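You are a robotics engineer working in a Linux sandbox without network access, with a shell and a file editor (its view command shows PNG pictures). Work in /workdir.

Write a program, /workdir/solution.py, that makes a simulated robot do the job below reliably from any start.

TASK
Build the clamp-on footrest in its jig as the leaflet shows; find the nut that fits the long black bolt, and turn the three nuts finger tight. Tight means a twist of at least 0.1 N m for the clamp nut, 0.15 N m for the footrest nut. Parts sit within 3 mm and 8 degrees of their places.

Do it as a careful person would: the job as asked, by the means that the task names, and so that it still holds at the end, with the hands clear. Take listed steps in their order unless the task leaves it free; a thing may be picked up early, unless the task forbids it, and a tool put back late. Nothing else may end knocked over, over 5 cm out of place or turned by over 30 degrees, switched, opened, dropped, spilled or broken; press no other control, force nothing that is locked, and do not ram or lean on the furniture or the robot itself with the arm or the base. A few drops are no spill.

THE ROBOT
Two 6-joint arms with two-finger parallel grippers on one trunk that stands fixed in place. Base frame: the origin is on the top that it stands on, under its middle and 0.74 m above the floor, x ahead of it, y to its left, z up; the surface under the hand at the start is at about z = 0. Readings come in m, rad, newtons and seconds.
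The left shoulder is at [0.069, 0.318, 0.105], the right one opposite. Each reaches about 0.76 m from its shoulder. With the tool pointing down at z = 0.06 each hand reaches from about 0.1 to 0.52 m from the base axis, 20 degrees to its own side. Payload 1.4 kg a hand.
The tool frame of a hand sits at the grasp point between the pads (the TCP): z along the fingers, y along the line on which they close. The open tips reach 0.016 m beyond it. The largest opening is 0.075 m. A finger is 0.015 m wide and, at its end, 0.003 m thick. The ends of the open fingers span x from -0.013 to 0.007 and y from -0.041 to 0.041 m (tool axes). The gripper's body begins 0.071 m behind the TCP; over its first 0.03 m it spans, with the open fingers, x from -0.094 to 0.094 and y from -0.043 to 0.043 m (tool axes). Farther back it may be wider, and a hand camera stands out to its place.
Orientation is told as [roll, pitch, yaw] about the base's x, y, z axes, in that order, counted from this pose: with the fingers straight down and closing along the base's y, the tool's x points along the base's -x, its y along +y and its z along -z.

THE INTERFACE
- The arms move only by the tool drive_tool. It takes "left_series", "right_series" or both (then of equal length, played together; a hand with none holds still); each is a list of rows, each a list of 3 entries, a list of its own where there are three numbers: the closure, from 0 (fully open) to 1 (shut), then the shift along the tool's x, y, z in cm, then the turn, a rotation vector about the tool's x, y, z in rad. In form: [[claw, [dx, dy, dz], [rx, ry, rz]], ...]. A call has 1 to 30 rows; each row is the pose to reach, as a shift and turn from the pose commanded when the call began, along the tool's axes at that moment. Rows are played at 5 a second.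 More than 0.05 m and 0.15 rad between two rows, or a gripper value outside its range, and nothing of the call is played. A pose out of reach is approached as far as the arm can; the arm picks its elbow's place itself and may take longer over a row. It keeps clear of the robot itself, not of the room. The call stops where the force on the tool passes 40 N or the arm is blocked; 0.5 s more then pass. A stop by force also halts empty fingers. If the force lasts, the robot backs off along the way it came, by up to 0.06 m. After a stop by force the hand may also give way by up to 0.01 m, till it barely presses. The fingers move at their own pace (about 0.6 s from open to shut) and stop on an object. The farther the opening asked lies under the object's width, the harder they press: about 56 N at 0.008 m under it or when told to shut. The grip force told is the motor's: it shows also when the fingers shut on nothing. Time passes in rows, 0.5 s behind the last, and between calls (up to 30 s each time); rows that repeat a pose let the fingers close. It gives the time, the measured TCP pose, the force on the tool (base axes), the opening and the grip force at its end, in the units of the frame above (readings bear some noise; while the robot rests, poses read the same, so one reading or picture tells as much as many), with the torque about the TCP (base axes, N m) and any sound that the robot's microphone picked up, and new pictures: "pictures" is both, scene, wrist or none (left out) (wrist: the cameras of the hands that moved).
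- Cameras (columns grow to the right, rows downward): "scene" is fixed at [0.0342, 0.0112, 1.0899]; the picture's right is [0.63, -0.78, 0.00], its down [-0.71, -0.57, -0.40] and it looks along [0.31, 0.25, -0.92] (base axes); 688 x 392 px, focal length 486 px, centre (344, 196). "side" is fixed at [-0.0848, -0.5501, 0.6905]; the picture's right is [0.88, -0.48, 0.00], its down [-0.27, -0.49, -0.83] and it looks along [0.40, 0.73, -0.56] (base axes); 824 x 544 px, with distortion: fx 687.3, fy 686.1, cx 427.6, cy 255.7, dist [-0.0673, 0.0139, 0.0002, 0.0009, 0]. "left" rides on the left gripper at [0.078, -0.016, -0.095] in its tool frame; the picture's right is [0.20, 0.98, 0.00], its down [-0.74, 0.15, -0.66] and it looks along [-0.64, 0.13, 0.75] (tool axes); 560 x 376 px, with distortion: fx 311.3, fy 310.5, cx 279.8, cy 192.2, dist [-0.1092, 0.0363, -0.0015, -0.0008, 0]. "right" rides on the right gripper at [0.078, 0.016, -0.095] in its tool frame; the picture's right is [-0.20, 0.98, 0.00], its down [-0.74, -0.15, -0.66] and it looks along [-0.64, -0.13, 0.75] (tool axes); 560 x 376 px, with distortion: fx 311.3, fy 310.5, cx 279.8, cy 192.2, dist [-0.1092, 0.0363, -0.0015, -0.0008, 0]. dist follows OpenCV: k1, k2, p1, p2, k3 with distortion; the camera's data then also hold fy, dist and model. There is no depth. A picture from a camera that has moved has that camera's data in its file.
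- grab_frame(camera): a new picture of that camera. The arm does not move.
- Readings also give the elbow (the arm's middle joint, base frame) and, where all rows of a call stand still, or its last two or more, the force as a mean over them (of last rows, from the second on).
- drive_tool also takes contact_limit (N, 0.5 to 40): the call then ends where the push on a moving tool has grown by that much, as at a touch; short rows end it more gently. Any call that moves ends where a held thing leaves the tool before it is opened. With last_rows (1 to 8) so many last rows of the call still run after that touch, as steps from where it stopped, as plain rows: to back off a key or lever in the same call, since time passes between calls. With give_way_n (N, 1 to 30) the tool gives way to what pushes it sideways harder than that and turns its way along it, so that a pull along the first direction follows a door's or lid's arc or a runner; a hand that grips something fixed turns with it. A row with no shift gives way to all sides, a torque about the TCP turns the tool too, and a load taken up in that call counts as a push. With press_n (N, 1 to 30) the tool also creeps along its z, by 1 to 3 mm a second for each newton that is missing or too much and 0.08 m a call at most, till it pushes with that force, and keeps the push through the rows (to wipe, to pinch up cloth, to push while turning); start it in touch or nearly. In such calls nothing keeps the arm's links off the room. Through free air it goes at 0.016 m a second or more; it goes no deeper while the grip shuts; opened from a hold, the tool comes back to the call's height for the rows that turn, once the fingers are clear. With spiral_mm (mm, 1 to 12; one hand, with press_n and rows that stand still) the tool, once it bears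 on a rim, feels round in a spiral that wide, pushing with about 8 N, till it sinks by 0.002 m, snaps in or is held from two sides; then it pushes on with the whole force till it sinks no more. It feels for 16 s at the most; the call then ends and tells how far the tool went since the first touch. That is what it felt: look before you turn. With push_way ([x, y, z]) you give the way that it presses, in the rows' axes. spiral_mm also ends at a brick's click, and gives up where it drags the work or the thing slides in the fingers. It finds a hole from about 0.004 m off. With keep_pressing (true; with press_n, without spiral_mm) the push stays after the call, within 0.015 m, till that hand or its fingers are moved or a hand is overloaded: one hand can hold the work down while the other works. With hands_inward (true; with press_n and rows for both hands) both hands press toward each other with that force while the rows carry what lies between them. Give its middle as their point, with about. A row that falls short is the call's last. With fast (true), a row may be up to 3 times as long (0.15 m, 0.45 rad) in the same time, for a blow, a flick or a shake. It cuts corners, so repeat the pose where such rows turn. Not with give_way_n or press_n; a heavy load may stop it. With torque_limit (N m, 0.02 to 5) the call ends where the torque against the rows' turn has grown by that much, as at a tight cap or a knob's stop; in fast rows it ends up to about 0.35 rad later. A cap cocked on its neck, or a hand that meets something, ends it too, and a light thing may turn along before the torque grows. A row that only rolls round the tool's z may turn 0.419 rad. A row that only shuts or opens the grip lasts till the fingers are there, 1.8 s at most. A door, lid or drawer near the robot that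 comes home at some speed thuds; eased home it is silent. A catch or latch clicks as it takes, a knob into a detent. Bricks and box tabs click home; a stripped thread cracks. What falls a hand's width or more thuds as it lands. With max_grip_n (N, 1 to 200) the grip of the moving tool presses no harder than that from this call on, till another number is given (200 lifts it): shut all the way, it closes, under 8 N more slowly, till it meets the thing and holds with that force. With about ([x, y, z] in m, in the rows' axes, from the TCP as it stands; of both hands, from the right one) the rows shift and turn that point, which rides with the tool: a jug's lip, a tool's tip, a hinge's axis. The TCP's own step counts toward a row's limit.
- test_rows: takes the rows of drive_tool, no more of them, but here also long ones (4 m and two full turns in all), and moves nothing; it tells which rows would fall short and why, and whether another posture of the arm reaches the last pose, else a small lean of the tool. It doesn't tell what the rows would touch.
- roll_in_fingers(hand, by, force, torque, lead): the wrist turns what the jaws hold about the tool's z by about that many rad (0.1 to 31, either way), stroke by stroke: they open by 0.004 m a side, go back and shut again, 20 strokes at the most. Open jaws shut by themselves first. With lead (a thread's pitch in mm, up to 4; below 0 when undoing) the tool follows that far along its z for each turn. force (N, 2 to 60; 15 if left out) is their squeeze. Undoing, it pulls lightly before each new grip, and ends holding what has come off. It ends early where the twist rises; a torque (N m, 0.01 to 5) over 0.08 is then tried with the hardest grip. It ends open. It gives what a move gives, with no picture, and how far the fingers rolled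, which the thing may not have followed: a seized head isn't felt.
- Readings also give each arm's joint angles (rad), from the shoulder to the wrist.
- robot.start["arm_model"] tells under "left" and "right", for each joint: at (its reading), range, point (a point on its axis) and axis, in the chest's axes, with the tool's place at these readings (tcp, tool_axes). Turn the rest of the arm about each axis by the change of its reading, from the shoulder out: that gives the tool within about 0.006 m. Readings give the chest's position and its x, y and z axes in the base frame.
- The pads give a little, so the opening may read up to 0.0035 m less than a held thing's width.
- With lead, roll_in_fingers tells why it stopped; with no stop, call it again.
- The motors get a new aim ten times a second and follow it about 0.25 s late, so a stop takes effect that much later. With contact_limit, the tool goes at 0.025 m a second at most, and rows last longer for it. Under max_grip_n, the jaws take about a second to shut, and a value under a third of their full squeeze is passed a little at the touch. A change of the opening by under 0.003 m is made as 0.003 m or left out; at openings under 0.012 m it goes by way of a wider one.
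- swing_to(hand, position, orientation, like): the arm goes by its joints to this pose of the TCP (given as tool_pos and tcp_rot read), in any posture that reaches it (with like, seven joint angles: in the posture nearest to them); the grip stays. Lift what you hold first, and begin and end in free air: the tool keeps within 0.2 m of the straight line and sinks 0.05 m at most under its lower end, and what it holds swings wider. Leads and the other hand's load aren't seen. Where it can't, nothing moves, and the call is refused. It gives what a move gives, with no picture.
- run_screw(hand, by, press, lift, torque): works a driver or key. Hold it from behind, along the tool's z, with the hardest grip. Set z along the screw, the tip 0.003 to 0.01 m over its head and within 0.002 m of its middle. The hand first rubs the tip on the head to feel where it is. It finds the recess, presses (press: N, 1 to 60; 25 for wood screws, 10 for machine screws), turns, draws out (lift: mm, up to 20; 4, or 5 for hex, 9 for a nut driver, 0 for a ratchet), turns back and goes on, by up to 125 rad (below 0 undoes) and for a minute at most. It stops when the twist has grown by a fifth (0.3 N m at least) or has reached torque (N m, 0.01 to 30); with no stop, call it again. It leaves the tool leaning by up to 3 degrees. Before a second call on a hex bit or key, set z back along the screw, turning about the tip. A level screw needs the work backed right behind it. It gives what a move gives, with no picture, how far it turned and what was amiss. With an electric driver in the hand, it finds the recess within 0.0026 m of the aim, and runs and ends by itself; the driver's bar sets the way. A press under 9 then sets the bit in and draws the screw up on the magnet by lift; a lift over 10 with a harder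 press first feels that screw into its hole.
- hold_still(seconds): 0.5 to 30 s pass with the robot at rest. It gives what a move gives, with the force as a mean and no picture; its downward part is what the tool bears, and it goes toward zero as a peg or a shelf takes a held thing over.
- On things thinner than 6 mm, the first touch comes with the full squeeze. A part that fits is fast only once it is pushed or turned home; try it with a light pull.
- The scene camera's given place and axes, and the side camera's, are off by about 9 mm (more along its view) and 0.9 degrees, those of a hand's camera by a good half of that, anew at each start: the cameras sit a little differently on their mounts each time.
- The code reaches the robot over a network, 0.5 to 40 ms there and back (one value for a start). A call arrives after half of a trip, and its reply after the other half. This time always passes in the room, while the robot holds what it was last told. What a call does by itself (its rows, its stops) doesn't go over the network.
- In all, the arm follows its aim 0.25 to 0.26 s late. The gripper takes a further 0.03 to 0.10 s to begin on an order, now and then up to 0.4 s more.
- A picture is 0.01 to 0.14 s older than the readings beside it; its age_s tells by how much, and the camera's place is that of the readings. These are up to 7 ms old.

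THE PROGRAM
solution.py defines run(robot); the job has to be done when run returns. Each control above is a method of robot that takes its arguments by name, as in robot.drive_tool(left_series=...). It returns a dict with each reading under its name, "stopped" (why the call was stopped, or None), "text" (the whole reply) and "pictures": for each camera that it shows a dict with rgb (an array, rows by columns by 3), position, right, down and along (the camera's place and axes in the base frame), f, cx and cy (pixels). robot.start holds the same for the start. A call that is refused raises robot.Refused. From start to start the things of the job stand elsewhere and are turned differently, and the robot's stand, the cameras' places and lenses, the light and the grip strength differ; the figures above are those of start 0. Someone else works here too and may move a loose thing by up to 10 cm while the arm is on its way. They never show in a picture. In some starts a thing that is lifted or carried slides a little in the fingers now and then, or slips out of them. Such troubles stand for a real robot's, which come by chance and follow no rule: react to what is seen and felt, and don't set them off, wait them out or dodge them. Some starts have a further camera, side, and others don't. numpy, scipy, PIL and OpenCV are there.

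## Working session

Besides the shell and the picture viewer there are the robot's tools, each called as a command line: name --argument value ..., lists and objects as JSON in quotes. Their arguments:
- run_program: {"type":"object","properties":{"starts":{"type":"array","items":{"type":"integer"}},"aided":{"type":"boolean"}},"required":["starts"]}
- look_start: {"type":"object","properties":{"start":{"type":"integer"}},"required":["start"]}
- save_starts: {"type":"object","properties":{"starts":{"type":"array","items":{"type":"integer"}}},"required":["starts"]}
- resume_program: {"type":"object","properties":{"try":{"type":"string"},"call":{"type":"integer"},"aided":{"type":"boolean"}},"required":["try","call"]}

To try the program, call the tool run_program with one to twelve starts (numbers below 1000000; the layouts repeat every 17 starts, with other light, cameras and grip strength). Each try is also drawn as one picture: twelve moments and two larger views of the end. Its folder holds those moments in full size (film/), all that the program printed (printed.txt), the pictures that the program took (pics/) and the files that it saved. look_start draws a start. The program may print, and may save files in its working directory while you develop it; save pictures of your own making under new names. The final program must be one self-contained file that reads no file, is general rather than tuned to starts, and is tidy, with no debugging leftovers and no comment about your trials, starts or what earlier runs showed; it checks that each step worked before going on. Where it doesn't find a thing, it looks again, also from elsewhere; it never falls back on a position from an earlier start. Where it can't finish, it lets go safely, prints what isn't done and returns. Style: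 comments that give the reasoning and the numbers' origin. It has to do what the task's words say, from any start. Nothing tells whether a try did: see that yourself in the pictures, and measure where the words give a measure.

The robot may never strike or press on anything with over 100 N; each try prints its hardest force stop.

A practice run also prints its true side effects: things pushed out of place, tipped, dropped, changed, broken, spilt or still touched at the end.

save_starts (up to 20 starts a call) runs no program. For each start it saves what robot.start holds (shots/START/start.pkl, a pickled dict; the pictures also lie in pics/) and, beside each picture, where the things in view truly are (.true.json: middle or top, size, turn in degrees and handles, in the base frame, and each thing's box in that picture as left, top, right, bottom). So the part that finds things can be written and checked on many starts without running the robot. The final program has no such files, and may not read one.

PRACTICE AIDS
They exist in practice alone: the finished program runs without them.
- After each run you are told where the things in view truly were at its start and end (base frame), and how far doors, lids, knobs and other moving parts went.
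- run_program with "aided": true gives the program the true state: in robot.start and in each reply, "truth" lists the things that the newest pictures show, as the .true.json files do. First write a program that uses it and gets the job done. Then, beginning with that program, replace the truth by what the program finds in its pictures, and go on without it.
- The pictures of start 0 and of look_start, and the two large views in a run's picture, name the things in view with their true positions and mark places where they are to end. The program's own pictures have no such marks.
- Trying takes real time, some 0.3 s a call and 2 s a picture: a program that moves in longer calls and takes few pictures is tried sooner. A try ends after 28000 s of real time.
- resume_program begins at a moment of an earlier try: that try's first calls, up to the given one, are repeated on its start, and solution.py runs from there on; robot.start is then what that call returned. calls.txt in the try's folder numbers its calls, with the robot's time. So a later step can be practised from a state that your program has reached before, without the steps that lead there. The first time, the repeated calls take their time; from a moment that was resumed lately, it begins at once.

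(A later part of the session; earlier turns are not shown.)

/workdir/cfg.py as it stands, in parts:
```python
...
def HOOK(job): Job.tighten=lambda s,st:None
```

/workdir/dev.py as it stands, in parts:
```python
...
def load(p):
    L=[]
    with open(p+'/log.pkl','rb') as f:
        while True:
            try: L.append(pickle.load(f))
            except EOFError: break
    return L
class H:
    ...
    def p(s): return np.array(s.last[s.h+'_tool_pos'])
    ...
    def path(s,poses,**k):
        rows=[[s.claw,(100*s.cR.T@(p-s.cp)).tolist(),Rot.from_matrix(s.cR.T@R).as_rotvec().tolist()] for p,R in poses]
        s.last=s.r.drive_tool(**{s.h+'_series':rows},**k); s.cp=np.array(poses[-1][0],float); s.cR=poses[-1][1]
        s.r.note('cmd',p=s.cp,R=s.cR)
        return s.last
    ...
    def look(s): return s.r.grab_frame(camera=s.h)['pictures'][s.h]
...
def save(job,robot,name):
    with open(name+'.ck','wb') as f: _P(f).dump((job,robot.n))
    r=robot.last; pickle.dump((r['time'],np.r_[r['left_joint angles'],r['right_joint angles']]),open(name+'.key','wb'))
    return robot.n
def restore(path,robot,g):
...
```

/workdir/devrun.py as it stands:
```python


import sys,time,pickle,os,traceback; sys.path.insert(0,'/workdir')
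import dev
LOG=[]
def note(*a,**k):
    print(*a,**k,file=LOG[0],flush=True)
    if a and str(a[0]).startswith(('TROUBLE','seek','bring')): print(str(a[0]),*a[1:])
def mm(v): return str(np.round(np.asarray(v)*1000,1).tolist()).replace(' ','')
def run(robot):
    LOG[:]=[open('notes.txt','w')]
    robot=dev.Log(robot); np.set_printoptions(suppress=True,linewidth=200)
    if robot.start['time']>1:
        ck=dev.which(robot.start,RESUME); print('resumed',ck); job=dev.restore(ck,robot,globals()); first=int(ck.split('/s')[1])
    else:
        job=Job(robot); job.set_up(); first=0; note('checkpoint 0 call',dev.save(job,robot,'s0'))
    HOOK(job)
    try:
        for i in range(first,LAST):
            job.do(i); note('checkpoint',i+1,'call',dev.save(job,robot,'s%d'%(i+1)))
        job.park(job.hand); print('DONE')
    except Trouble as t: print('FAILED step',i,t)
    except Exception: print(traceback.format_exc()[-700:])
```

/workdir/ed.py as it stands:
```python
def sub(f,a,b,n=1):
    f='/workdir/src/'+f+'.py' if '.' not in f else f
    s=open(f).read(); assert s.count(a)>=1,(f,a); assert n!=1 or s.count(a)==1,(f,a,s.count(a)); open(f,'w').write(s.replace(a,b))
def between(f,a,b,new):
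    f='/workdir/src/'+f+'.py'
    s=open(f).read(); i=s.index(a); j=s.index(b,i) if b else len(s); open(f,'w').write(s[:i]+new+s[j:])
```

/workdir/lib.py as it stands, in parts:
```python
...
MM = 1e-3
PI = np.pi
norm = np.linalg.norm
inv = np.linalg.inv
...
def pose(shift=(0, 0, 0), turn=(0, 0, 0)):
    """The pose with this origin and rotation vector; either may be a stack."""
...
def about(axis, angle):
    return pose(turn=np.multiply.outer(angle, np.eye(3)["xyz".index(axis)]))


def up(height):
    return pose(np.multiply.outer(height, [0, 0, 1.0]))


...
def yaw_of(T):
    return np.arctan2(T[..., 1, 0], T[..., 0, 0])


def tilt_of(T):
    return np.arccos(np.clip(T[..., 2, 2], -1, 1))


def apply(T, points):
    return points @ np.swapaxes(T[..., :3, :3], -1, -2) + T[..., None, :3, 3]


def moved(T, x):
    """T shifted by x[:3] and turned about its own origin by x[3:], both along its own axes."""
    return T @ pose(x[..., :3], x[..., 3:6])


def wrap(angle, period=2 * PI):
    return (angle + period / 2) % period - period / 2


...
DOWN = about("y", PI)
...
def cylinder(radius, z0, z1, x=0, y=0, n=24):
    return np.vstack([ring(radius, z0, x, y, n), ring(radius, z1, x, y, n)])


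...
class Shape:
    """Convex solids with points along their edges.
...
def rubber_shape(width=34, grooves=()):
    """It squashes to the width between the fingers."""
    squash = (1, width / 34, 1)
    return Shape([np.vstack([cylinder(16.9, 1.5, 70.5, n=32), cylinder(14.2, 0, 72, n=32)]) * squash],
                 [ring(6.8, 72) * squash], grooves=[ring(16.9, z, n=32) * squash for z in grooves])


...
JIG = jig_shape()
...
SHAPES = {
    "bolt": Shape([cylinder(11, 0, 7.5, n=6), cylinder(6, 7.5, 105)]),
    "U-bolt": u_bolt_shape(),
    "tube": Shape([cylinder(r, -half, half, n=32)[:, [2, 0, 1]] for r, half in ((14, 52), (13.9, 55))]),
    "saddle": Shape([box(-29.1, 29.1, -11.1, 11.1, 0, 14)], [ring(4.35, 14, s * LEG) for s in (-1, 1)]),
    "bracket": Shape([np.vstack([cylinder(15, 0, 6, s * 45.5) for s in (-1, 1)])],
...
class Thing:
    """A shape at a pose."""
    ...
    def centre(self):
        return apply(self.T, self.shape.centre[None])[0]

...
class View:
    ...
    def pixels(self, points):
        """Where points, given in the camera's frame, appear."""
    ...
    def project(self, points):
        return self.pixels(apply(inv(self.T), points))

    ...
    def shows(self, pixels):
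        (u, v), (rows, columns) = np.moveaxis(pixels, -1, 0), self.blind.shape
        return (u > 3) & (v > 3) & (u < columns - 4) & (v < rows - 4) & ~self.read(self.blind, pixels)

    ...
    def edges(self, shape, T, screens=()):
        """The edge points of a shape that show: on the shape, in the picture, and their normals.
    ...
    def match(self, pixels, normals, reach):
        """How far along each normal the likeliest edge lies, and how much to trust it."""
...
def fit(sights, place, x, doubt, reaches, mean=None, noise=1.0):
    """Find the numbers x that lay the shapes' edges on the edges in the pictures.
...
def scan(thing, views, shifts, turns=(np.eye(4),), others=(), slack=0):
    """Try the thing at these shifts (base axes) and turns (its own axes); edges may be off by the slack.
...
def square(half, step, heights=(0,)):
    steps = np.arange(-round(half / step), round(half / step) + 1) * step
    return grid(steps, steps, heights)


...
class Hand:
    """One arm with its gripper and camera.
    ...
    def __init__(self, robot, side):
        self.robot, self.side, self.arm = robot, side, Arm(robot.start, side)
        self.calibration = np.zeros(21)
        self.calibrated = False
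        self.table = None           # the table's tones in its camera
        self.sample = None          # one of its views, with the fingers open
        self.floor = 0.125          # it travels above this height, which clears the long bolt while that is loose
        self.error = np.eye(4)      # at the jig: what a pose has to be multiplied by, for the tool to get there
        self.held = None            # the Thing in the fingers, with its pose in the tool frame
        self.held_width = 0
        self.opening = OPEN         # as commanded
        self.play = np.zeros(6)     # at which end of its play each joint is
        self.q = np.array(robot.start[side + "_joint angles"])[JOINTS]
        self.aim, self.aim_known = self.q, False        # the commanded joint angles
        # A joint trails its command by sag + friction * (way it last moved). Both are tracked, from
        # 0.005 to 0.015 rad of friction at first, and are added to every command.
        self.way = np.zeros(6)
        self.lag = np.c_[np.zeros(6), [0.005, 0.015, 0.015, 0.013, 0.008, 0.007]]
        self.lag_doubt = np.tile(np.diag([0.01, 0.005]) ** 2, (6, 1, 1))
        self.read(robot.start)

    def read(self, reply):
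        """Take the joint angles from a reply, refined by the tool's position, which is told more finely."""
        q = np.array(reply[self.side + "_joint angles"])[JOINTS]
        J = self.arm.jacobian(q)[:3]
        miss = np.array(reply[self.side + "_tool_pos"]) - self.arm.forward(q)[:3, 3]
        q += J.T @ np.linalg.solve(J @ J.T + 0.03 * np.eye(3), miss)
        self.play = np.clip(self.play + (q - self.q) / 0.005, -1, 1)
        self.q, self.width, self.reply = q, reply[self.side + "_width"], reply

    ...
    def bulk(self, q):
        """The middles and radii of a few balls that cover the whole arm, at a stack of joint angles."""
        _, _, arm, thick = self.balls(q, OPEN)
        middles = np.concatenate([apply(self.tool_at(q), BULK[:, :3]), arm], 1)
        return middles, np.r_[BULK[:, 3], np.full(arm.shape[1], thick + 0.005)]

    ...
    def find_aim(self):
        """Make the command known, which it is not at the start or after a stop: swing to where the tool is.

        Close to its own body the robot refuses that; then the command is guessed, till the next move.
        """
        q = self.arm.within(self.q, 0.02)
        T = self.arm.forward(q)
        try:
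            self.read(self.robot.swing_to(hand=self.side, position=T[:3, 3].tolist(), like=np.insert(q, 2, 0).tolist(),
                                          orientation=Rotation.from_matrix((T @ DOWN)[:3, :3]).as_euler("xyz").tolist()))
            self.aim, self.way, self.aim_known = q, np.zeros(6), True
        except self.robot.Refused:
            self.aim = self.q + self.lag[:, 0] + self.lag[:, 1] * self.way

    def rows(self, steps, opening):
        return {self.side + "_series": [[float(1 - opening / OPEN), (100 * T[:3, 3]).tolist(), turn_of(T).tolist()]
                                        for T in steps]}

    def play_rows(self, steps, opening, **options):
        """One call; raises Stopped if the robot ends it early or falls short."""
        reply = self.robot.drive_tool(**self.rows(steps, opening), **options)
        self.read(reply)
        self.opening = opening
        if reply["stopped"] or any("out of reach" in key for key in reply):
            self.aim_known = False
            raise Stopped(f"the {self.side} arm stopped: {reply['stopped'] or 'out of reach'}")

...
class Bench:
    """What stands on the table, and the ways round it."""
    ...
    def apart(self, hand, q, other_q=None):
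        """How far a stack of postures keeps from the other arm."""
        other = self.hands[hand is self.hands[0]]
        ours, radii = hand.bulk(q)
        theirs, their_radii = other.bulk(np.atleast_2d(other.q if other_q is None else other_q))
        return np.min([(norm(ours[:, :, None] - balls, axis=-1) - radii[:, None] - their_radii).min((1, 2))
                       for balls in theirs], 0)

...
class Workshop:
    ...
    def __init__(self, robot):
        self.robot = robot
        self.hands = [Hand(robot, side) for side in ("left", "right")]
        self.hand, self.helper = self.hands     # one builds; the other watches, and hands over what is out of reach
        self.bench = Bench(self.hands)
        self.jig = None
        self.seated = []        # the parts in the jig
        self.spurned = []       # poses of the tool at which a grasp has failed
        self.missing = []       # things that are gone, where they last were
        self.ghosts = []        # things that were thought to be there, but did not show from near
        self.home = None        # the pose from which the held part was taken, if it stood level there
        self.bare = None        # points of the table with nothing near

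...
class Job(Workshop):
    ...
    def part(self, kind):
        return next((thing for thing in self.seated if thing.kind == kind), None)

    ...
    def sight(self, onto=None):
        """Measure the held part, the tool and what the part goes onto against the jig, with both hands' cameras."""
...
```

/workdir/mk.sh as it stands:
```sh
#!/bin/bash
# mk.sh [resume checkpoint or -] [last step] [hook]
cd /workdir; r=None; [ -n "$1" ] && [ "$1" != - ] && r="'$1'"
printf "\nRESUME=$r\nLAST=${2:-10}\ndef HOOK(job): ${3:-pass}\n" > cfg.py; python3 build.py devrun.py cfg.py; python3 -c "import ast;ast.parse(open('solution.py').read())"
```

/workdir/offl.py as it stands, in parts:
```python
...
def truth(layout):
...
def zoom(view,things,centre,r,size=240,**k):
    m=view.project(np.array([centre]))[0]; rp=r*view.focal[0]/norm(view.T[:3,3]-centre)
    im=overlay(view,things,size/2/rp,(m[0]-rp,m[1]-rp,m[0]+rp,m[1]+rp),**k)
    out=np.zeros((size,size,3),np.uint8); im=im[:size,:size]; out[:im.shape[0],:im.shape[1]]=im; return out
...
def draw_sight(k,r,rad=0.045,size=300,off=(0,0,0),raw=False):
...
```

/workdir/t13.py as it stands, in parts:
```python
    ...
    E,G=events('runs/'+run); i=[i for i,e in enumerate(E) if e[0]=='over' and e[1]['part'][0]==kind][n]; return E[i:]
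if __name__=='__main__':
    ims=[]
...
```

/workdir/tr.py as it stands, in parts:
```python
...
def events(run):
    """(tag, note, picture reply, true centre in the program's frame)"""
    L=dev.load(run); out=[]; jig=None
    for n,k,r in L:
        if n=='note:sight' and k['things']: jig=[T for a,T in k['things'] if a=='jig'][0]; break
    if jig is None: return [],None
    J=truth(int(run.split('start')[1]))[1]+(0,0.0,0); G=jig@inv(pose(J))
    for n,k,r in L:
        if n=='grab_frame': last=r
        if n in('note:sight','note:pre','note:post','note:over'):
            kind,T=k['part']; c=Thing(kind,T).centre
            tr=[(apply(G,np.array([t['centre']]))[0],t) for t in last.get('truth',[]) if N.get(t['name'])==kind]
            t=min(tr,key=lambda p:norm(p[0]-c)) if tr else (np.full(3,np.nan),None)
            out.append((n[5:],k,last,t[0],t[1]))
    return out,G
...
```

```bash
cd /workdir; wc -l kinfit.py selfit.py e1.py e2.py e3.py e4.py t*.py | head -30; cat kinfit.py | head -70; sed -n 1,200p runs/021_start38/notes.txt | grep -v "sight\|miss\|caught" | cut -c1-170 | head -90
```

```text
   40 kinfit.py
   28 selfit.py
  255 e1.py
  361 e2.py
   25 e3.py
   93 e4.py
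   14 t.py
   28 t10.py
    6 t11.py
   14 t12.py
   11 t13.py
   16 t14.py
    9 t15.py
    6 t16.py
    5 t2.py
   12 t3.py
   27 t4.py
   18 t5.py
   25 t6.py
   23 t7.py
   20 t8.py
   12 t9.py
   28 tr.py
   16 truthtab.py
 1092 total
from dev import *
from edge import *
from scipy.optimize import least_squares
np.set_printoptions(precision=1,suppress=True,linewidth=200)
V,_=pickle.load(open('v/jigviews.pkl','rb')); G,poses=pickle.load(open('v/jigposes.pkl','rb'))
sc=72/(G['uy']-G['hy']); print({k:round(float(v*sc),2) for k,v in G.items()})
poses=[(R,t*sc) for R,t in poses]
L=load('runs/003_start2'); a=Arm(L[0][2],'left')
Q=[];E=[];TAU=[];hist=[];HI=[]
for name,k,r in L:
    if 'left_joint angles' in r:
        last=r; q,_,_=a.ik(np.array(last['left_tool_pos']),rpy2R(last['left_tcp_rot']),np.array(last['left_joint angles'])[IDX]); q=(q+np.array(last['left_joint angles'])[IDX])/2; hist.append(q)
    if name=='note:cmd': qc,_,_=a.ik(k['p'],k['R'],q)
    if name=='grab_frame': Q.append(q); E.append(qc-q); TAU.append(a.jac(q)[2].T@np.r_[last['left_force'],last['left_moment']]); HI.append(len(hist)-1)
Q,E,TAU=[np.array(z)[:37] for z in(Q,E,TAU)]; hist=np.array(hist)
ct=np.array([78.4,-16.3,-95.1,-599.7,-487.5,1302.])/1000
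def grav(q):
    p,R,P,A=a.fk(q,True); g=np.array([0,0,-9.81])
    com=[(P[1]+P[2])/2,(P[2]+P[3])/2,P[4],P[5],p+R@np.array([-0.03,0,-0.08])]; m=[1.47,0.98,0.47,0.4,0.7]; first=[1,2,3,4,5]
    return np.array([sum(A[j]@np.cross(c-P[j],mm*g) for c,mm,f in zip(com,m,first) if f>=j) for j in range(6)])
TG=np.array([grav(q) for q in Q])
def play(w):
    s=np.zeros(6); S=[s]
    for d in np.diff(hist,axis=0): s=np.clip(s+d/w,-1,1); S.append(s)
    return np.array(S)[HI[:37]]
REG={'play.01':play(0.01),'play.003':play(0.003),'play.02':play(0.02),'play.05':play(0.05),'err':E*50,'tau':TAU,'grav':TG,'sin':np.sin(Q),'cos':np.cos(Q)}
def model(x,i,mode):
    dq=x[:6].copy()
    for j,m in enumerate(mode): dq=dq+x[16+6*j:22+6*j]*REG[m][i]
    p,R=a.fk(Q[i]+dq); tc=p+R@(ct[:3]+x[6:9]); Rc=R@rv(x[9:12])@rv(ct[3:])
    Rj=rv([0,0,x[14]]); return Rj.T@Rc,Rj.T@(tc-[x[12],x[13],0])*(1+x[15])
def res(x,mode):
    r=[]
    for i,(R,t) in enumerate(poses):
        Rm,tm=model(x,i,mode); r+=list((t-tm)/0.001)+list(Rot.from_matrix(R@Rm.T).as_rotvec()/0.005)
    return np.r_[r,x[:6]/0.1,x[6:9]/0.005,x[9:12]/0.01,x[16:]/0.05,x[15]/0.01]
for mode in([],['play.003'],['play.01'],['play.02'],['play.05'],['err'],['tau'],['play.01','err'],['play.01','grav'],['play.01','sin']):
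    x0=np.zeros(16+6*len(mode)); x0[12:14]=[0.36,0.13]
    s=least_squares(res,x0,args=(mode,),x_scale=0.01); x=s.x
    r=s.fun[:6*len(V)].reshape(-1,6); print(mode,'rms',np.round(r.std(0)*10)); print('   off',x[:6]*1000,'cam',x[6:12]*1000,'jig',x[12:16]*1000,'comp',x[16:]*1000)
inspect bolt 3 [0.69] bolt [363.1,368.2,0.0] 0.0
bolt plan 0.01 pitch -0.2 [-2.6,-1.5,75.4]
 over 0.66 [0.0,1.0,0.0]
 at [2.5,1.0,1.4]
 held 0.60 0.47 1.0 -4.5
  in False [0.0,0.0,0.0] [0.3,-0.0,-4.7]
  in False [0.0,0.0,0.0] [0.0,-0.0,-4.8]
  in False [1.5,0.0,0.0] [-0.7,-0.1,-6.3]
  in False [0.8,1.3,0.0] [1.2,1.3,-4.8]
  in False [-0.7,1.3,0.0] [-0.7,1.4,-4.8]
  in False [-1.5,0.0,0.0] [-1.4,0.0,-4.9]
  in False [-0.8,-1.3,0.0] [0.1,0.6,-6.3]
  in False [0.8,-1.3,0.0] [-1.8,0.7,-6.6]
  in False [3.0,0.0,0.0] [0.1,0.9,-6.5]
  in False [-0.9,2.9,0.0] [0.3,0.2,-6.4]
  in False [-2.4,-1.8,0.0] [-0.7,0.6,-6.8]
  in False [2.4,-1.8,0.0] [-1.7,-0.4,-6.6]
  in False [0.9,2.9,0.0] [-2.6,1.4,-6.5]
  in False [-3.0,0.0,0.0] [-3.6,0.3,0.8]
  in False [0.9,-2.9,0.0] [-0.1,0.4,-6.4]
  in False [2.4,1.8,0.0] [0.6,0.3,-6.4]
  in False [-2.4,1.8,0.0] [0.5,-1.1,-7.2]
  in False [-0.9,-2.9,0.0] [-0.1,0.2,-6.5]
TROUBLE the bolt does not go in
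put down bolt [363.7,369.8,0.0] 0.0
 held 0.62 0.46 0.0 -5.5
inspect bolt 3 [0.74] bolt [364.1,372.2,-0.0] 0.0
bolt plan 0.01 pitch -0.2 [-3.0,0.0,75.4]
 over 0.68 [-1.0,0.0,0.0]
 at [-0.1,0.7,-0.2]
 held 0.64 0.49 1.0 -4.5
  in True [0.0,0.0,0.0] [0.8,-0.0,2.3]
 down [-0.5,0.0,-0.6] [1.3,-6.7,-2.3] [3.2, -2.8, 0.5]
 seated 0.71 [0.4,0.4,-0.1] bol 0.71 [0.4,0.4,-0.1]0
checkpoint 1 call 526
inspect U-bolt 3 [0.6] U-bolt [231.8,283.9,3.0] 0.0
U-bolt plan 0.00 pitch -0.1 [-0.0,-2.6,59.0]
 over 0.58 [0.5,1.0,0.0]
 at [-0.4,-0.6,0.3]
 held 0.51 0.31 -0.5 -4.5
  in True [0.0,0.0,0.0] [0.2,1.3,0.6]
 down [0.7,0.6,0.0] [0.8,-0.6,6.0] [0.1, -0.8, 1.7]
 seated 0.50 [0.6,-0.3,1.1] bol 0.75 [-0.8,0.4,0.3]0 U-b 0.50 [-0.6,0.3,1.1]0
```

```bash
cd /workdir; grep -v "sight\|miss\|caught" runs/021_start38/notes.txt | cut -c1-170 | sed -n 42,130p; sed -n 1,22p runs/021_start38/notes.txt | cut -c1-150
```

```text
 down [0.7,0.6,0.0] [0.8,-0.6,6.0] [0.1, -0.8, 1.7]
 seated 0.50 [0.6,-0.3,1.1] bol 0.75 [-0.8,0.4,0.3]0 U-b 0.50 [-0.6,0.3,1.1]0
checkpoint 2 call 574
inspect tube 3 [0.8] tube [128.9,129.7,14.0] 0.0
tube plan 0.09 pitch -0.1 [19.5,0.0,9.0]
 over 0.84 [3.0,-4.0,0.0]
 at [-0.3,-0.0,-0.3]
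 held 0.78 0.48 2.5 -4.5
  in True [0.0,0.0,0.0] [0.3,-1.1,0.8]
 down [-2.2,-0.4,1.4] [2.2,-8.6,0.1] [-0.4, -0.3, 4.8]
 seated 0.82 [0.5,-0.0,0.0] bol 0.81 [-0.2,0.2,0.1]0 U-b 0.58 [-0.5,-0.2,-0.4]0 tub 0.82 [0.5,-0.0,0.0]0
checkpoint 3 call 622
inspect saddle 3 [0.75] saddle [433.7,280.4,0.0] 0.0
saddle plan 0.05 pitch -0.3 [-3.4,0.0,21.6]
 over 0.77 [0.5,2.0,0.0]
 at [-0.1,-0.6,-0.2]
 held 0.81 0.23 0.5 -4.5
  in True [0.0,0.0,0.0] [0.8,-0.5,3.6]
 down [-0.6,-1.5,1.7] [-4.8,2.4,-2.0] [-0.1, -0.4, 4.9]
 seated 0.73 [0.3,-1.2,0.3] bol 0.76 [0.2,-0.1,0.1]0 U-b 0.44 [-0.3,-0.1,-0.5]0 tub 0.77 [0.4,-0.5,0.4]0 sad 0.73 [-0.3,1.2,0.3]0
checkpoint 4 call 677
inspect bracket 3 [0.67] bracket [229.5,155.1,8.3] 0.11
rest 0.37 [-86.9,25.3]
bracket plan 0.19 pitch -0.5 [5.8,0.0,12.6]
 over 0.77 [3.0,-2.0,0.0]
 at [-0.4,0.6,-0.2]
 held 0.78 0.25 2.0 -7.5
  in True [0.0,0.0,0.0] [-0.7,-0.3,0.3]
  in True [0.0,0.0,0.0] [-0.1,-0.8,1.2]
 down [-0.4,0.3,0.4] [5.2,1.2,5.3] [0.9, 0.8, 3.7]
 seated 0.77 [-0.2,1.2,-0.2] bol 0.56 [0.4,-0.7,0.0]0 U-b 0.63 [-0.2,-0.3,-0.4]0 tub 0.81 [0.9,-0.6,0.3]0 sad 0.74 [-0.4,0.3,-0.2]0 bra 0.77 [-0.2,1.2,-0.2]0
checkpoint 5 call 732
inspect clamp nut 3 [0.31] clamp nut [332.1,-130.5,0.0] 0.0
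inspect clamp nut 3 [0.48] clamp nut [147.3,-23.5,0.0] 0.0
clamp nut plan 0.09 pitch 0.1 [-0.3,0.0,20.5]
 over 0.45 [4.0,0.0,0.0]
 at [-0.6,0.1,-0.1]
  flange 0.0158
 held 0.57 0.41 -1.0 -4.5
  in True [0.0,0.0,0.0] [-0.6,-4.6,29.9]
 nut on [1.3,13.0,39.2,1000.0] 15
 seated -1.00 [0.0,-0.0,0.0] bol 0.61 [0.1,-0.1,0.0]0 U-b 0.39 [0.1,0.3,-0.5]0 tub 0.84 [0.7,0.4,-0.4]0 sad 0.68 [0.7,-0.0,0.5]0 bra 0.72 [-0.2,-0.7,-0.3]0 cla -1.00 [-0.
TROUBLE not seated clamp nut -1 False 0.0
checkpoint 6 call 789
seek clamp nut 0.14 5 [('[401.9,-8.5,5.5]', 0.49), ('[335.4,-127.5,5.5]', 0.44), ('[344.7,-180.0,7.7]', 0.34)]
inspect clamp nut 3 [0.42] clamp nut [401.8,-8.5,11.0] 3.14
bring left clamp nut 0.69 lean 0.70
 over 0.19 [2.5,0.5,0.0]
TROUBLE the clamp nut has moved
inspect clamp nut 3 [0.36] clamp nut [403.2,-8.1,11.0] 3.14
bring left clamp nut 0.56 lean 0.70
 over 0.18 [-1.5,-1.0,0.0]
TROUBLE the clamp nut has moved
inspect clamp nut 3 [0.36] clamp nut [401.3,-9.9,11.0] 3.14
bring left clamp nut 0.56 lean 0.70
 over 0.18 [0.0,1.0,0.0]
TROUBLE the clamp nut has moved
inspect bolt 3 [0.69] bolt [363.1,368.2,0.0] 0.0
bolt plan 0.01 pitch -0.2 [-2.6,-1.5,75.4]
 over 0.66 [0.0,1.0,0.0]
 at [2.5,1.0,1.4]
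 held 0.60 0.47 1.0 -4.5
 sight 0.55 S [-1.7,1.0,-0.5] [-8.6,-21.6,0.3] arm [2.0,0.7,1.4] [1.1,1.1,-0.1]
 sight 0.50 S [2.4,-0.3,0.1] [5.7,58.1,-4.7] arm [2.0,1.0,1.1] [1.1,1.0,-0.6]
  miss [2.4,0.1,0.4]
 sight 0.48  [-1.4,0.3,0.1] [-2.2,-19.1,-0.6] arm [1.7,0.2,1.4] [0.9,0.7,-1.1]
  miss [-1.4,-1.1,1.3]
 sight 0.48  [-0.5,-0.3,-0.5] [3.8,-17.1,-3.6] arm [1.7,0.9,0.9] [0.9,0.5,-1.4]
  miss [0.3,1.0,-1.6]
  caught [-0.6,0.4,4.3] 0 [-2.4, 1.9, 4.5]
  caught [-0.7,0.4,4.5] 1 [-0.4, 2.0, 5.3]
 sight 0.55  [0.2,-0.4,-0.1] [6.4,-1.2,-4.4] arm [1.9,1.0,0.5] [0.7,-0.0,-2.1]
  in False [0.0,0.0,0.0] [0.3,-0.0,-4.7]
 sight 0.52 S [0.2,0.4,0.6] [-5.3,19.0,0.3] arm [1.7,-0.1,1.3] [0.6,-0.4,-2.2]
  miss [-0.7,-1.6,0.3]
 sight 0.51 S [1.8,-0.3,-0.1] [2.6,25.2,-3.0] arm [2.0,0.8,1.6] [0.8,-0.7,-2.2]
  miss [2.4,-0.0,0.8]
 sight 0.50 S [-2.2,0.2,-0.6] [-2.1,-43.0,-0.6] arm [1.8,0.1,1.3] [0.7,-0.9,-2.5]
  miss [-1.3,0.5,-1.6]
```

```bash
cd /workdir; python3 - <<'E'
import dev,numpy as np
L=dev.load('runs/021_start38')
i=[j for j,(n,k,r) in enumerate(L) if n=='note:sight2'][0]
for n,k,r in L[i-2:i]:
    print(n,k,list(r)); print([t for t in r['truth'] if 'bolt' in t['name']]); print([t['name'] for t in r['truth']])
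E
```

```text
grab_frame {'camera': 'left'} ['stopped', 'text', 'taken', 'truth', 'pictures', '_real', '_n']
[{'name': 'clamp u-bolt', 'centre': [0.233, 0.285, 0.033], 'size': [0.046, 0.008, 0.061], 'yaw': -90.0, 'tilt': 0, 'foot_top_z': [0.003, 0.064]}, {'name': 'long black footrest bolt', 'centre': [0.347, 0.089, 0.142], 'size': [0.019, 0.022, 0.105], 'yaw': -72.0, 'tilt': 1, 'foot_top_z': [0.089, 0.195]}]
['clamp u-bolt', 'long black footrest bolt', 'crash bar tube', 'clamp saddle', 'footrest bracket', 'footrest rubber', 'footrest washer', 'clamp nut', 'clamp nut', 'footrest nut', 'undersize nut', 'small bezel', 'oversize nut', 'fuel gauge', 'large bezel', 'speedometer']
grab_frame {'camera': 'right'} ['stopped', 'text', 'taken', 'truth', 'pictures', '_real', '_n']
[{'name': 'clamp u-bolt', 'centre': [0.233, 0.285, 0.033], 'size': [0.046, 0.008, 0.061], 'yaw': -90.0, 'tilt': 0, 'foot_top_z': [0.003, 0.064]}, {'name': 'long black footrest bolt', 'centre': [0.347, 0.089, 0.142], 'size': [0.019, 0.022, 0.105], 'yaw': -72.0, 'tilt': 1, 'foot_top_z': [0.089, 0.195]}]
['clamp u-bolt', 'long black footrest bolt', 'crash bar tube', 'clamp saddle', 'footrest bracket', 'footrest rubber', 'footrest washer', 'clamp nut', 'clamp nut', 'footrest nut', 'undersize nut', 'small bezel', 'oversize nut', 'fuel gauge', 'large bezel', 'speedometer']
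```

```bash
cd /workdir; python3 - <<'E'
from ed import *
sub('e_hand','''    def read(self, reply):
''','''    def call(self, control, **arguments):
        """Use a control. Its reply is read for both arms, since the idle one creeps by millimetres."""
        reply = getattr(self.robot, control)(**arguments)
        self.read(reply)
        self.other.read(reply)
        return reply

    def read(self, reply):
''')
sub('e_hand','''            self.read(self.robot.swing_to(hand=self.side, position=T[:3, 3].tolist(), like=np.insert(q, 2, 0).tolist(),
                                          orientation=Rotation.from_matrix((T @ DOWN)[:3, :3]).as_euler("xyz").tolist()))
''','''            self.call("swing_to", hand=self.side, position=T[:3, 3].tolist(), like=np.insert(q, 2, 0).tolist(),
                      orientation=Rotation.from_matrix((T @ DOWN)[:3, :3]).as_euler("xyz").tolist())
''')
sub('e_hand','''        reply = self.robot.drive_tool(**self.rows(steps, opening), **options)
        self.read(reply)
''','''        reply = self.call("drive_tool", **self.rows(steps, opening), **options)
''')
sub('e_hand','''        self.calibration = np.zeros(21)
        self.calibrated = False
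''','''        self.other = None           # the other Hand
        self.calibration = np.zeros(21)
        self.calibrated = False
''')
sub('f_plan','''        other = self.hands[hand is self.hands[0]]
        ours, radii = hand.bulk(q)
        theirs, their_radii = other.bulk(np.atleast_2d(other.q if other_q is None else other_q))
''','''        ours, radii = hand.bulk(q)
        theirs, their_radii = hand.other.bulk(np.atleast_2d(hand.other.q if other_q is None else other_q))
''')
sub('j_work','''        self.bench = Bench(self.hands)
''','''        self.hand.other, self.helper.other = self.helper, self.hand
        self.bench = Bench(self.hands)
''')
sub('devrun.py','    HOOK(job)\n','    job.hand.other,job.helper.other=job.helper,job.hand; HOOK(job)\n')
E
./mk.sh - 10 "Job.tighten=lambda s,st:None"
cat > rp.py <<'E'
# offline replay of the sights
from offl import *
import re,os
N={'clamp u-bolt':'U-bolt','long black footrest bolt':'bolt','crash bar tube':'tube','clamp saddle':'saddle','footrest bracket':'bracket','footrest rubber':'rubber','footrest washer':'washer','clamp nut':'clamp nut','footrest nut':'footrest nut'}
class Rob:
    def __init__(s): s.pics={}; s.n=0; s.notes=[]
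    def grab_frame(s,camera): return s.pics[camera]
    def note(s,tag,**k): s.notes.append(k)
lib.note=lambda *a,**k: None
lib.mm=lambda v: str(np.round(np.asarray(v)*1000,1).tolist()).replace(' ','')
def load_job(run):
    ck=run[5:]+'/s0'
    if not os.path.exists(run+'/s0.ck'): ck=re.search(r'resumed (\S+)',open(run+'/printed.txt').read())[1]
    R=Rob(); job=dev.restore(ck,R,vars(lib)); job.hand.other,job.helper.other=job.helper,job.hand
    return job,R
def stream(run):
    """yields (name,k,r,job,R) with both hands read"""
    job,R=load_job(run); f=open(run+'/log.pkl','rb')
    while True:
        try: n,k,r=pickle.load(f)
        except EOFError: return
        if 'left_joint angles' in r:
            for h in job.hands: h.read(r)
        if n=='grab_frame': R.pics[k['camera']]=r; R.last=r
        yield n,k,r,job,R
def true_of(run,job,r,kind,near):
    J=truth(int(run.split('start')[1]))[1]; G=job.jig.T@inv(pose(J))
    tr=[(apply(G,np.array([t['centre']]))[0],t) for t in r.get('truth',[]) if N.get(t['name'])==kind]
    return min(tr,key=lambda p:norm(p[0]-near)) if tr else (np.full(3,np.nan),{'tilt':-1})
def replay(run,kinds=None):
    """runs Job.sight anew on each logged sight; yields (kind,first,old pose,new note,truth)"""
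    first=True
    for n,k,r,job,R in stream(run):
        if n=='note:over': first=True
        if n=='note:sight2' and (not kinds or k['part'][0] in kinds):
            kind=k['part'][0]; h=job.hand
            if first:
                h.held=Thing(kind,k['before']); h.held_width=h.width; h.error=job.helper.error=np.eye(4)
                if kind=='rubber': h.held.shape=rubber_shape(h.width/MM,range(9,64,9))
            th=[Thing(a,T) for a,T in k['things'] if a!='jig']; job.seated=th
            job.sight(th[-1] if k['onto'] else None); new=R.notes[-1]
            yield kind,first,k,new,true_of(run,job,R.last,kind,Thing(kind,k['part'][1]).centre),job,R
            first=False
if __name__=='__main__':
    for run in sorted(glob.glob('runs/'+sys.argv[1]+'*')):
        line=''; E=[]
        for kind,first,k,new,(c,t),job,R in replay(run,sys.argv[2:]):
            if first: print(line[:200]) if line else 0; line=run[-2:]+' %-5s'%kind[:5]
            T=new['part'][1]; e=(Thing(kind,T).centre-c)*1000; E.append([*e,np.degrees(tilt_of(T))-t['tilt']])
            line+=' %.0f,%.0f,%.0f/%.0f'%(*(np.round(e)+0.),round(E[-1][3])+0.)
        print(line[:200]); print('mean',np.nanmean(E,0),'std',np.nanstd(E,0))
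E
time python3 rp.py 02
```

```text
37 bolt  1,1,0/0 1,0,0/-1 0,1,-1/0 0,0,0/0 0,0,0/0 -3,-2,2/-3 -3,-2,3/-4 -3,-3,3/-4
37 bolt  0,0,0/1 1,1,-1/0 -1,-1,0/0 1,1,-2/0 0,0,-1/2
37 U-bol 0,0,1/0 0,1,-1/1 0,0,-1/1 0,1,0/2 0,1,-1/1 0,1,-2/1 1,1,-1/1
37 tube  -1,0,1/-95 0,0,1/-97 0,0,0/-98 0,0,0/-98 0,1,0/-98 0,0,1/-97 1,1,0/-97
37 saddl 0,1,0/0 0,1,0/0 0,1,0/0 0,1,0/0 0,2,0/0 0,2,-1/0 -1,2,0/0
37 saddl 0,2,0/0 0,2,1/0 0,1,0/-1 0,1,0/-1 0,1,0/0 -1,1,0/0 0,2,0/0
mean [ -0.14   0.55   0.03 -16.67] std [ 0.81  1.11  0.91 36.56]
38 bolt  -1,2,0/0 -1,1,0/1 -1,1,0/-1 0,1,0/0 -1,1,0/1 0,1,1/-1 0,1,0/1 0,1,1/1 0,1,0/-1 -1,2,0/0 0,1,0/1 0,1,1/0 -1,1,0/0 -1,1,0/0 -1,1,0/-1 -1,1,0/0 0,1,0/0 0,2,1/-1 -1,1,0/1 0,2,1/-1 -1,2,0/0 -1,2,1
38 bolt  -2,0,1/3 -2,1,1/-1 -1,1,0/-1 0,1,-1/1 0,1,0/0
38 U-bol 0,1,0/2 0,0,-1/-1 0,0,0/1 0,0,0/-1 0,1,-1/-1
38 tube  -1,0,1/0 -1,1,0/-1 0,1,1/-1 0,0,2/-1 -5,0,2/0
38 saddl 0,0,0/-1 0,1,0/-1 -1,1,0/0 -1,0,0/-1 -1,1,0/0 0,1,0/0
38 brack 1,1,1/-1 1,1,1/-1 0,1,0/-1 1,1,0/-1 0,1,0/-1 0,1,0/0 -1,0,0/-1 -1,0,0/-1
38 clamp 0,2,-2/2 0,0,1/1 0,0,2/0 0,-2,-12/6
mean [-0.34  1.04  0.15 -0.22] std [0.65 0.65 1.33 1.01]
real	1m6.210s
user	1m10.581s
sys	0m0.790s
```

```bash
cd /workdir; cat > t17.py <<'E'
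from rp import *
ims=[]
for run in sorted(glob.glob('runs/'+sys.argv[1]+'*')):
    if not os.path.exists(run+'/s0.ck') and 'resumed' not in open(run+'/printed.txt').read(): continue
    V=[]
    for n,k,r,job,R in stream(run):
        if n=='grab_frame' and k['camera']=='left': V.append(job.hand.look())
        if n=='note:over':
            if k['part'][0]!='bolt': break
            T=k['T']; c,t=true_of(run,job,R.last,'bolt',T[:3,3]); views=V[-4:-1]
            if 'yaw' not in t: break
            T0=pose(T[:3,3])@about('z',np.radians(t['yaw']+90)); ys=np.arange(-30,30,5)
            head=Shape([cylinder(11,0,7.5,n=6),cylinder(6,7.5,12)])
            sc=[np.mean([scan(Thing('bolt',T0@about('z',np.radians(y)),head),[v],square(2.5*MM,.5*MM))[1] for v in views]) for y in ys]
            print(run[5:],'est-true %.0f'%np.degrees(wrap(yaw_of(T)-yaw_of(T0),PI/3)),np.round(sc,2))
            if len(ims)<8: ims+=[zoom(v,[Thing('bolt',T)],T[:3,3]+(0,0,.005),.02) for v in V[-4:]]
            break
save(ims)
E
python3 t17.py 018; python3 t17.py 019;  python3 t17.py 02
```

```text
019_start37 est-true -0 [0.33 0.33 0.35 0.37 0.39 0.43 0.46 0.44 0.4  0.37 0.34 0.31]
019_start38 est-true -16 [0.37 0.35 0.35 0.41 0.43 0.46 0.47 0.43 0.4  0.4  0.39 0.38]
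019_start39 est-true -7 [0.34 0.33 0.34 0.36 0.38 0.4  0.4  0.38 0.37 0.35 0.35 0.35]
019_start40 est-true -2 [0.31 0.33 0.33 0.36 0.4  0.44 0.42 0.4  0.37 0.34 0.31 0.31]
020_start37 est-true -1 [0.32 0.31 0.33 0.34 0.38 0.41 0.44 0.39 0.36 0.34 0.32 0.31]
021_start38 est-true -17 [0.38 0.36 0.37 0.42 0.43 0.47 0.47 0.45 0.42 0.39 0.38 0.38]Traceback (most recent call last):
  File "/workdir/t17.py", line 6, in <module>
    for n,k,r,job,R in stream(run):
                       ~~~~~~^^^^^
  File "/workdir/rp.py", line 18, in stream
    job,R=load_job(run); f=open(run+'/log.pkl','rb')
          ~~~~~~~~^^^^^
  File "/workdir/rp.py", line 14, in load_job
    R=Rob(); job=dev.restore(ck,R,vars(lib)); job.hand.other,job.helper.other=job.helper,job.hand
                                                                              ^^^^^^^^^^
AttributeError: 'Job' object has no attribute 'helper'
```

View /workdir/v/a.png

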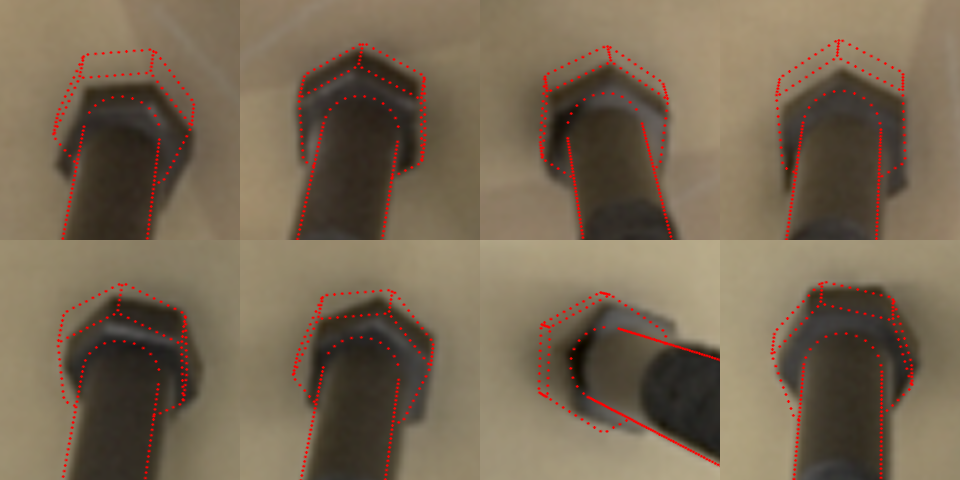

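```bash
cd /workdir; cat >> rp.py <<'E'
def draw2(k,R,rad=.06,size=300,off=(0,0,0)):
    out=[]; part=Thing(*k['part']); oth=[Thing(a,T,JIG if a=='jig' else None) for a,T in k['things']]
    for side,C in zip(('left','right'),k['cameras']):
        out.append(draw_sight(dict(k,camera=C,view=C),R.pics[side],rad,size,part.centre-part.T[:3,3]+off))
    return out
E
cat > t18.py <<'E'
from rp import *
run=glob.glob('runs/'+sys.argv[1])[0]; ims=[]; want=eval(sys.argv[3])
for i,(kind,first,k,new,(c,t),job,R) in enumerate(replay(run,[sys.argv[2]])):
    if i in want: ims+=draw2(new,R,float(sys.argv[4])); print(i,new['score'],t['tilt'],mm(Thing(*new['part']).centre-c))
    if i>=max(want): break
save(ims)
E
sed -i 's/^from rp import \*/from rp import *; mm=lib.mm/' t18.py; python3 t18.py 020_start37 bolt [0,4,5,7] 0.07
```

```text
0 0.6441166935959672 1 [0.8,1.3,-0.4]
4 0.5759352752296458 4 [0.1,0.2,0.1]
5 0.5652847816684304 4 [-2.6,-2.4,1.9]
7 0.5580787323176644 5 [-2.6,-3.4,2.8]
```

View /workdir/v/a.png

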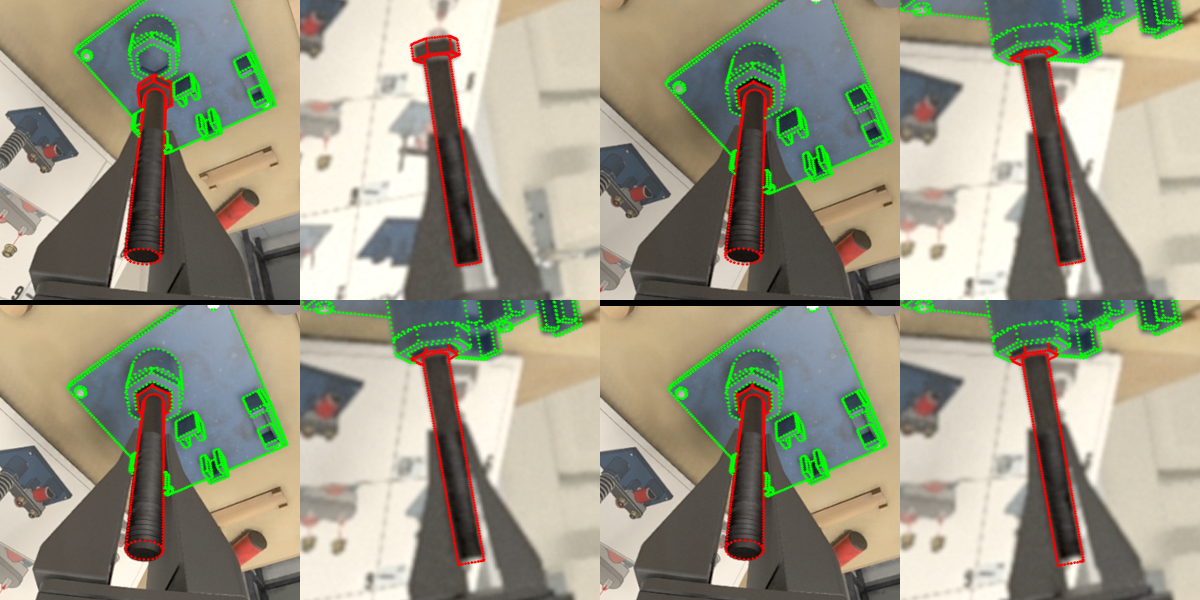

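```bash
cd /workdir; cat > k1.py <<'E'
# stage 1: true camera poses of all left views
from rp import *
def things_of(r):
    out=[]
    for t in r.get('truth',[]):
        k=N.get(t['name'],t['name'])
        if k not in SHAPES or k in('leaflet','bracket') or (t['tilt']>1 and k!='tube') or t['centre'][2]>0.056: continue
        sh=SHAPES[k]; c=np.array(t['centre']); z0=c[2]-sh.centre[2]
        if k not in('tube','U-bolt') and abs(z0)<.0011: c[2]=sh.centre[2]
        out.append(Thing(k,pose(c)@about('z',np.radians(t['yaw']+(90 if k in('tube','bolt') or 'nut' in k else 0)))@pose(-sh.centre)))
    return out
def info(view,C,things):
    H=np.zeros((6,6)); S=C@up(.16)
    for t in things:
        T=inv(C)@t.T; p,px,nr=view.edges(t.shape,T,[(o.shape,inv(C)@o.T) for o in things if o is not t])
        if len(p)<15: continue
        off,tr=view.match(px,nr,2); w=tr*(abs(off)<.8)
        J=np.array([((view.pixels(apply(inv(moved(S,1e-6*e)@up(-.16))@t.T,p))-px)*nr).sum(1) for e in np.eye(6)]).T/1e-6
        h=J.T@(J*w[:,None])/9
        # the thing's own place is known to 0.4 mm
        A=np.zeros((6,3)); A[:3]=np.eye(3); g=h@A; H+=h-g@inv(A.T@h@A+np.eye(3)/.0004**2)@g.T
    return H
for run in sys.argv[1:]:
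    R=Rob(); job=dev.restore(run[5:]+'/s0',R,vars(lib)); h0=job.hands[0]; out=[]; J=truth(int(run.split('start')[1]))[1]
    G=pose(J)@inv(job.jig.T); jig=Thing('jig',pose(J),JIG); f=open(run+'/log.pkl','rb')
    while True:
        try: n,k,r=pickle.load(f)
        except EOFError: break
        if n=='start': R.start=r; h=Hand(R,'left'); h.calibration=h0.calibration; h.calibrated=True; arm=h.arm
        if 'left_joint angles' in r: h.read(r); last=r
        if n=='grab_frame' and k['camera']=='left' and last['left_grip_force']<5:
            R.pics['left']=r; v=h.look(); v.T=G@v.T; C0=v.T; th=things_of(r)+[jig]
            th=[t for t in th if norm(t.centre-v.T[:3,3])<.42 and v.shows(v.project(t.centre[None]))[0]]
            if not th: continue
            S=C0@up(.16); sights=[(v,t.shape,[(o.shape,inv(C0)@o.T) for o in th if o is not t]) for t in th]; P=np.array([t.T for t in th])
            x,found=fit(sights,lambda x:inv(moved(S,x)@up(-.16))@P,np.zeros(6),[.004]*3+[.015]*3,(12,10,8,6,4,3,2,2),noise=2)
            C=moved(S,x)@up(-.16)
            if found>.35: out.append(dict(q=v.q,play=v.play,C=C,H=info(v,C,th),x=x,n=r['_n'],jig=any(t is jig for t in th),F=last['left_force']))
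    pickle.dump((arm,h0.calibration,out),open('v/cams_%s.pkl'%run[5:],'wb')); X=np.array([o['x'] for o in out]); print(run,len(out),X.std(0)*1000,h0.calibration[[0,1,2,3,4,5,12,13,14]]*1000,flush=True)
E
(python3 k1.py runs/018_start{29,30,31,32} runs/019_start3[78] & python3 k1.py runs/018_start{33,34,35,36} runs/019_start{39,40}; wait) 2>&1 | tail -20
```

```text
runs/018_start29 80 [2.14 2.12 2.14 9.97 8.69 6.89] [  -1.43   -1.5    -4.37  -63.02  -73.58 -150.      0.35    0.21   -1.59]
runs/018_start33 107 [1.96 1.42 1.46 7.39 7.76 5.93] [ -0.5    0.78  10.33 -70.82  -4.25  21.32   0.26   0.39  -1.05]
runs/018_start30 106 [1.15 1.67 1.41 8.79 6.35 5.3 ] [ 1.76  1.19 -6.32 20.75 25.79 13.34  0.3   0.64 -0.28]
runs/018_start34 97 [1.23 1.35 1.06 8.31 6.23 5.  ] [  1.19   0.65 -10.7   12.01 -28.64  25.47   0.22   0.61   1.28]
runs/018_start31 105 [1.72 1.65 1.23 6.36 6.48 4.66] [ -1.49   1.05  -7.77   4.28  -7.44 -39.83  -0.51  -1.93  -0.17]
runs/018_start35 106 [2.38 2.08 2.26 8.4  6.72 4.92] [-1.38 -0.18 -5.   19.18 -0.57  7.82 -0.68  0.8   0.23]
runs/018_start32 39 [0.88 1.46 1.79 8.21 5.78 5.83] [  1.97   5.     0.33 -34.83  -2.65  40.05  -0.45  -0.22  -0.21]
runs/019_start37 31 [1.5  1.28 1.71 9.55 7.67 5.68] [  0.01   2.91  -2.33  38.57 -36.71 -31.01  -0.51  -0.67   1.62]
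runs/019_start38 28 [1.44 1.5  1.44 5.49 6.5  6.23] [  1.15   6.07  -7.75   0.74  36.85 -47.05  -0.18   0.38   1.03]
runs/018_start36 116 [1.71 1.47 1.91 6.69 5.65 4.79] [  0.59  -0.45 -12.46 -75.13  65.4  108.54  -0.15  -0.11   0.64]
runs/019_start39 28 [2.96 2.62 2.57 8.55 8.43 8.33] [  0.02   6.38  -4.35 -11.4  -54.02  27.16   0.13   0.13   1.51]
runs/019_start40 28 [2.73 1.4  2.35 6.82 6.19 6.02] [-1.34 -0.84 -9.4  47.93 33.95 38.57  0.21 -0.37  0.23]
```

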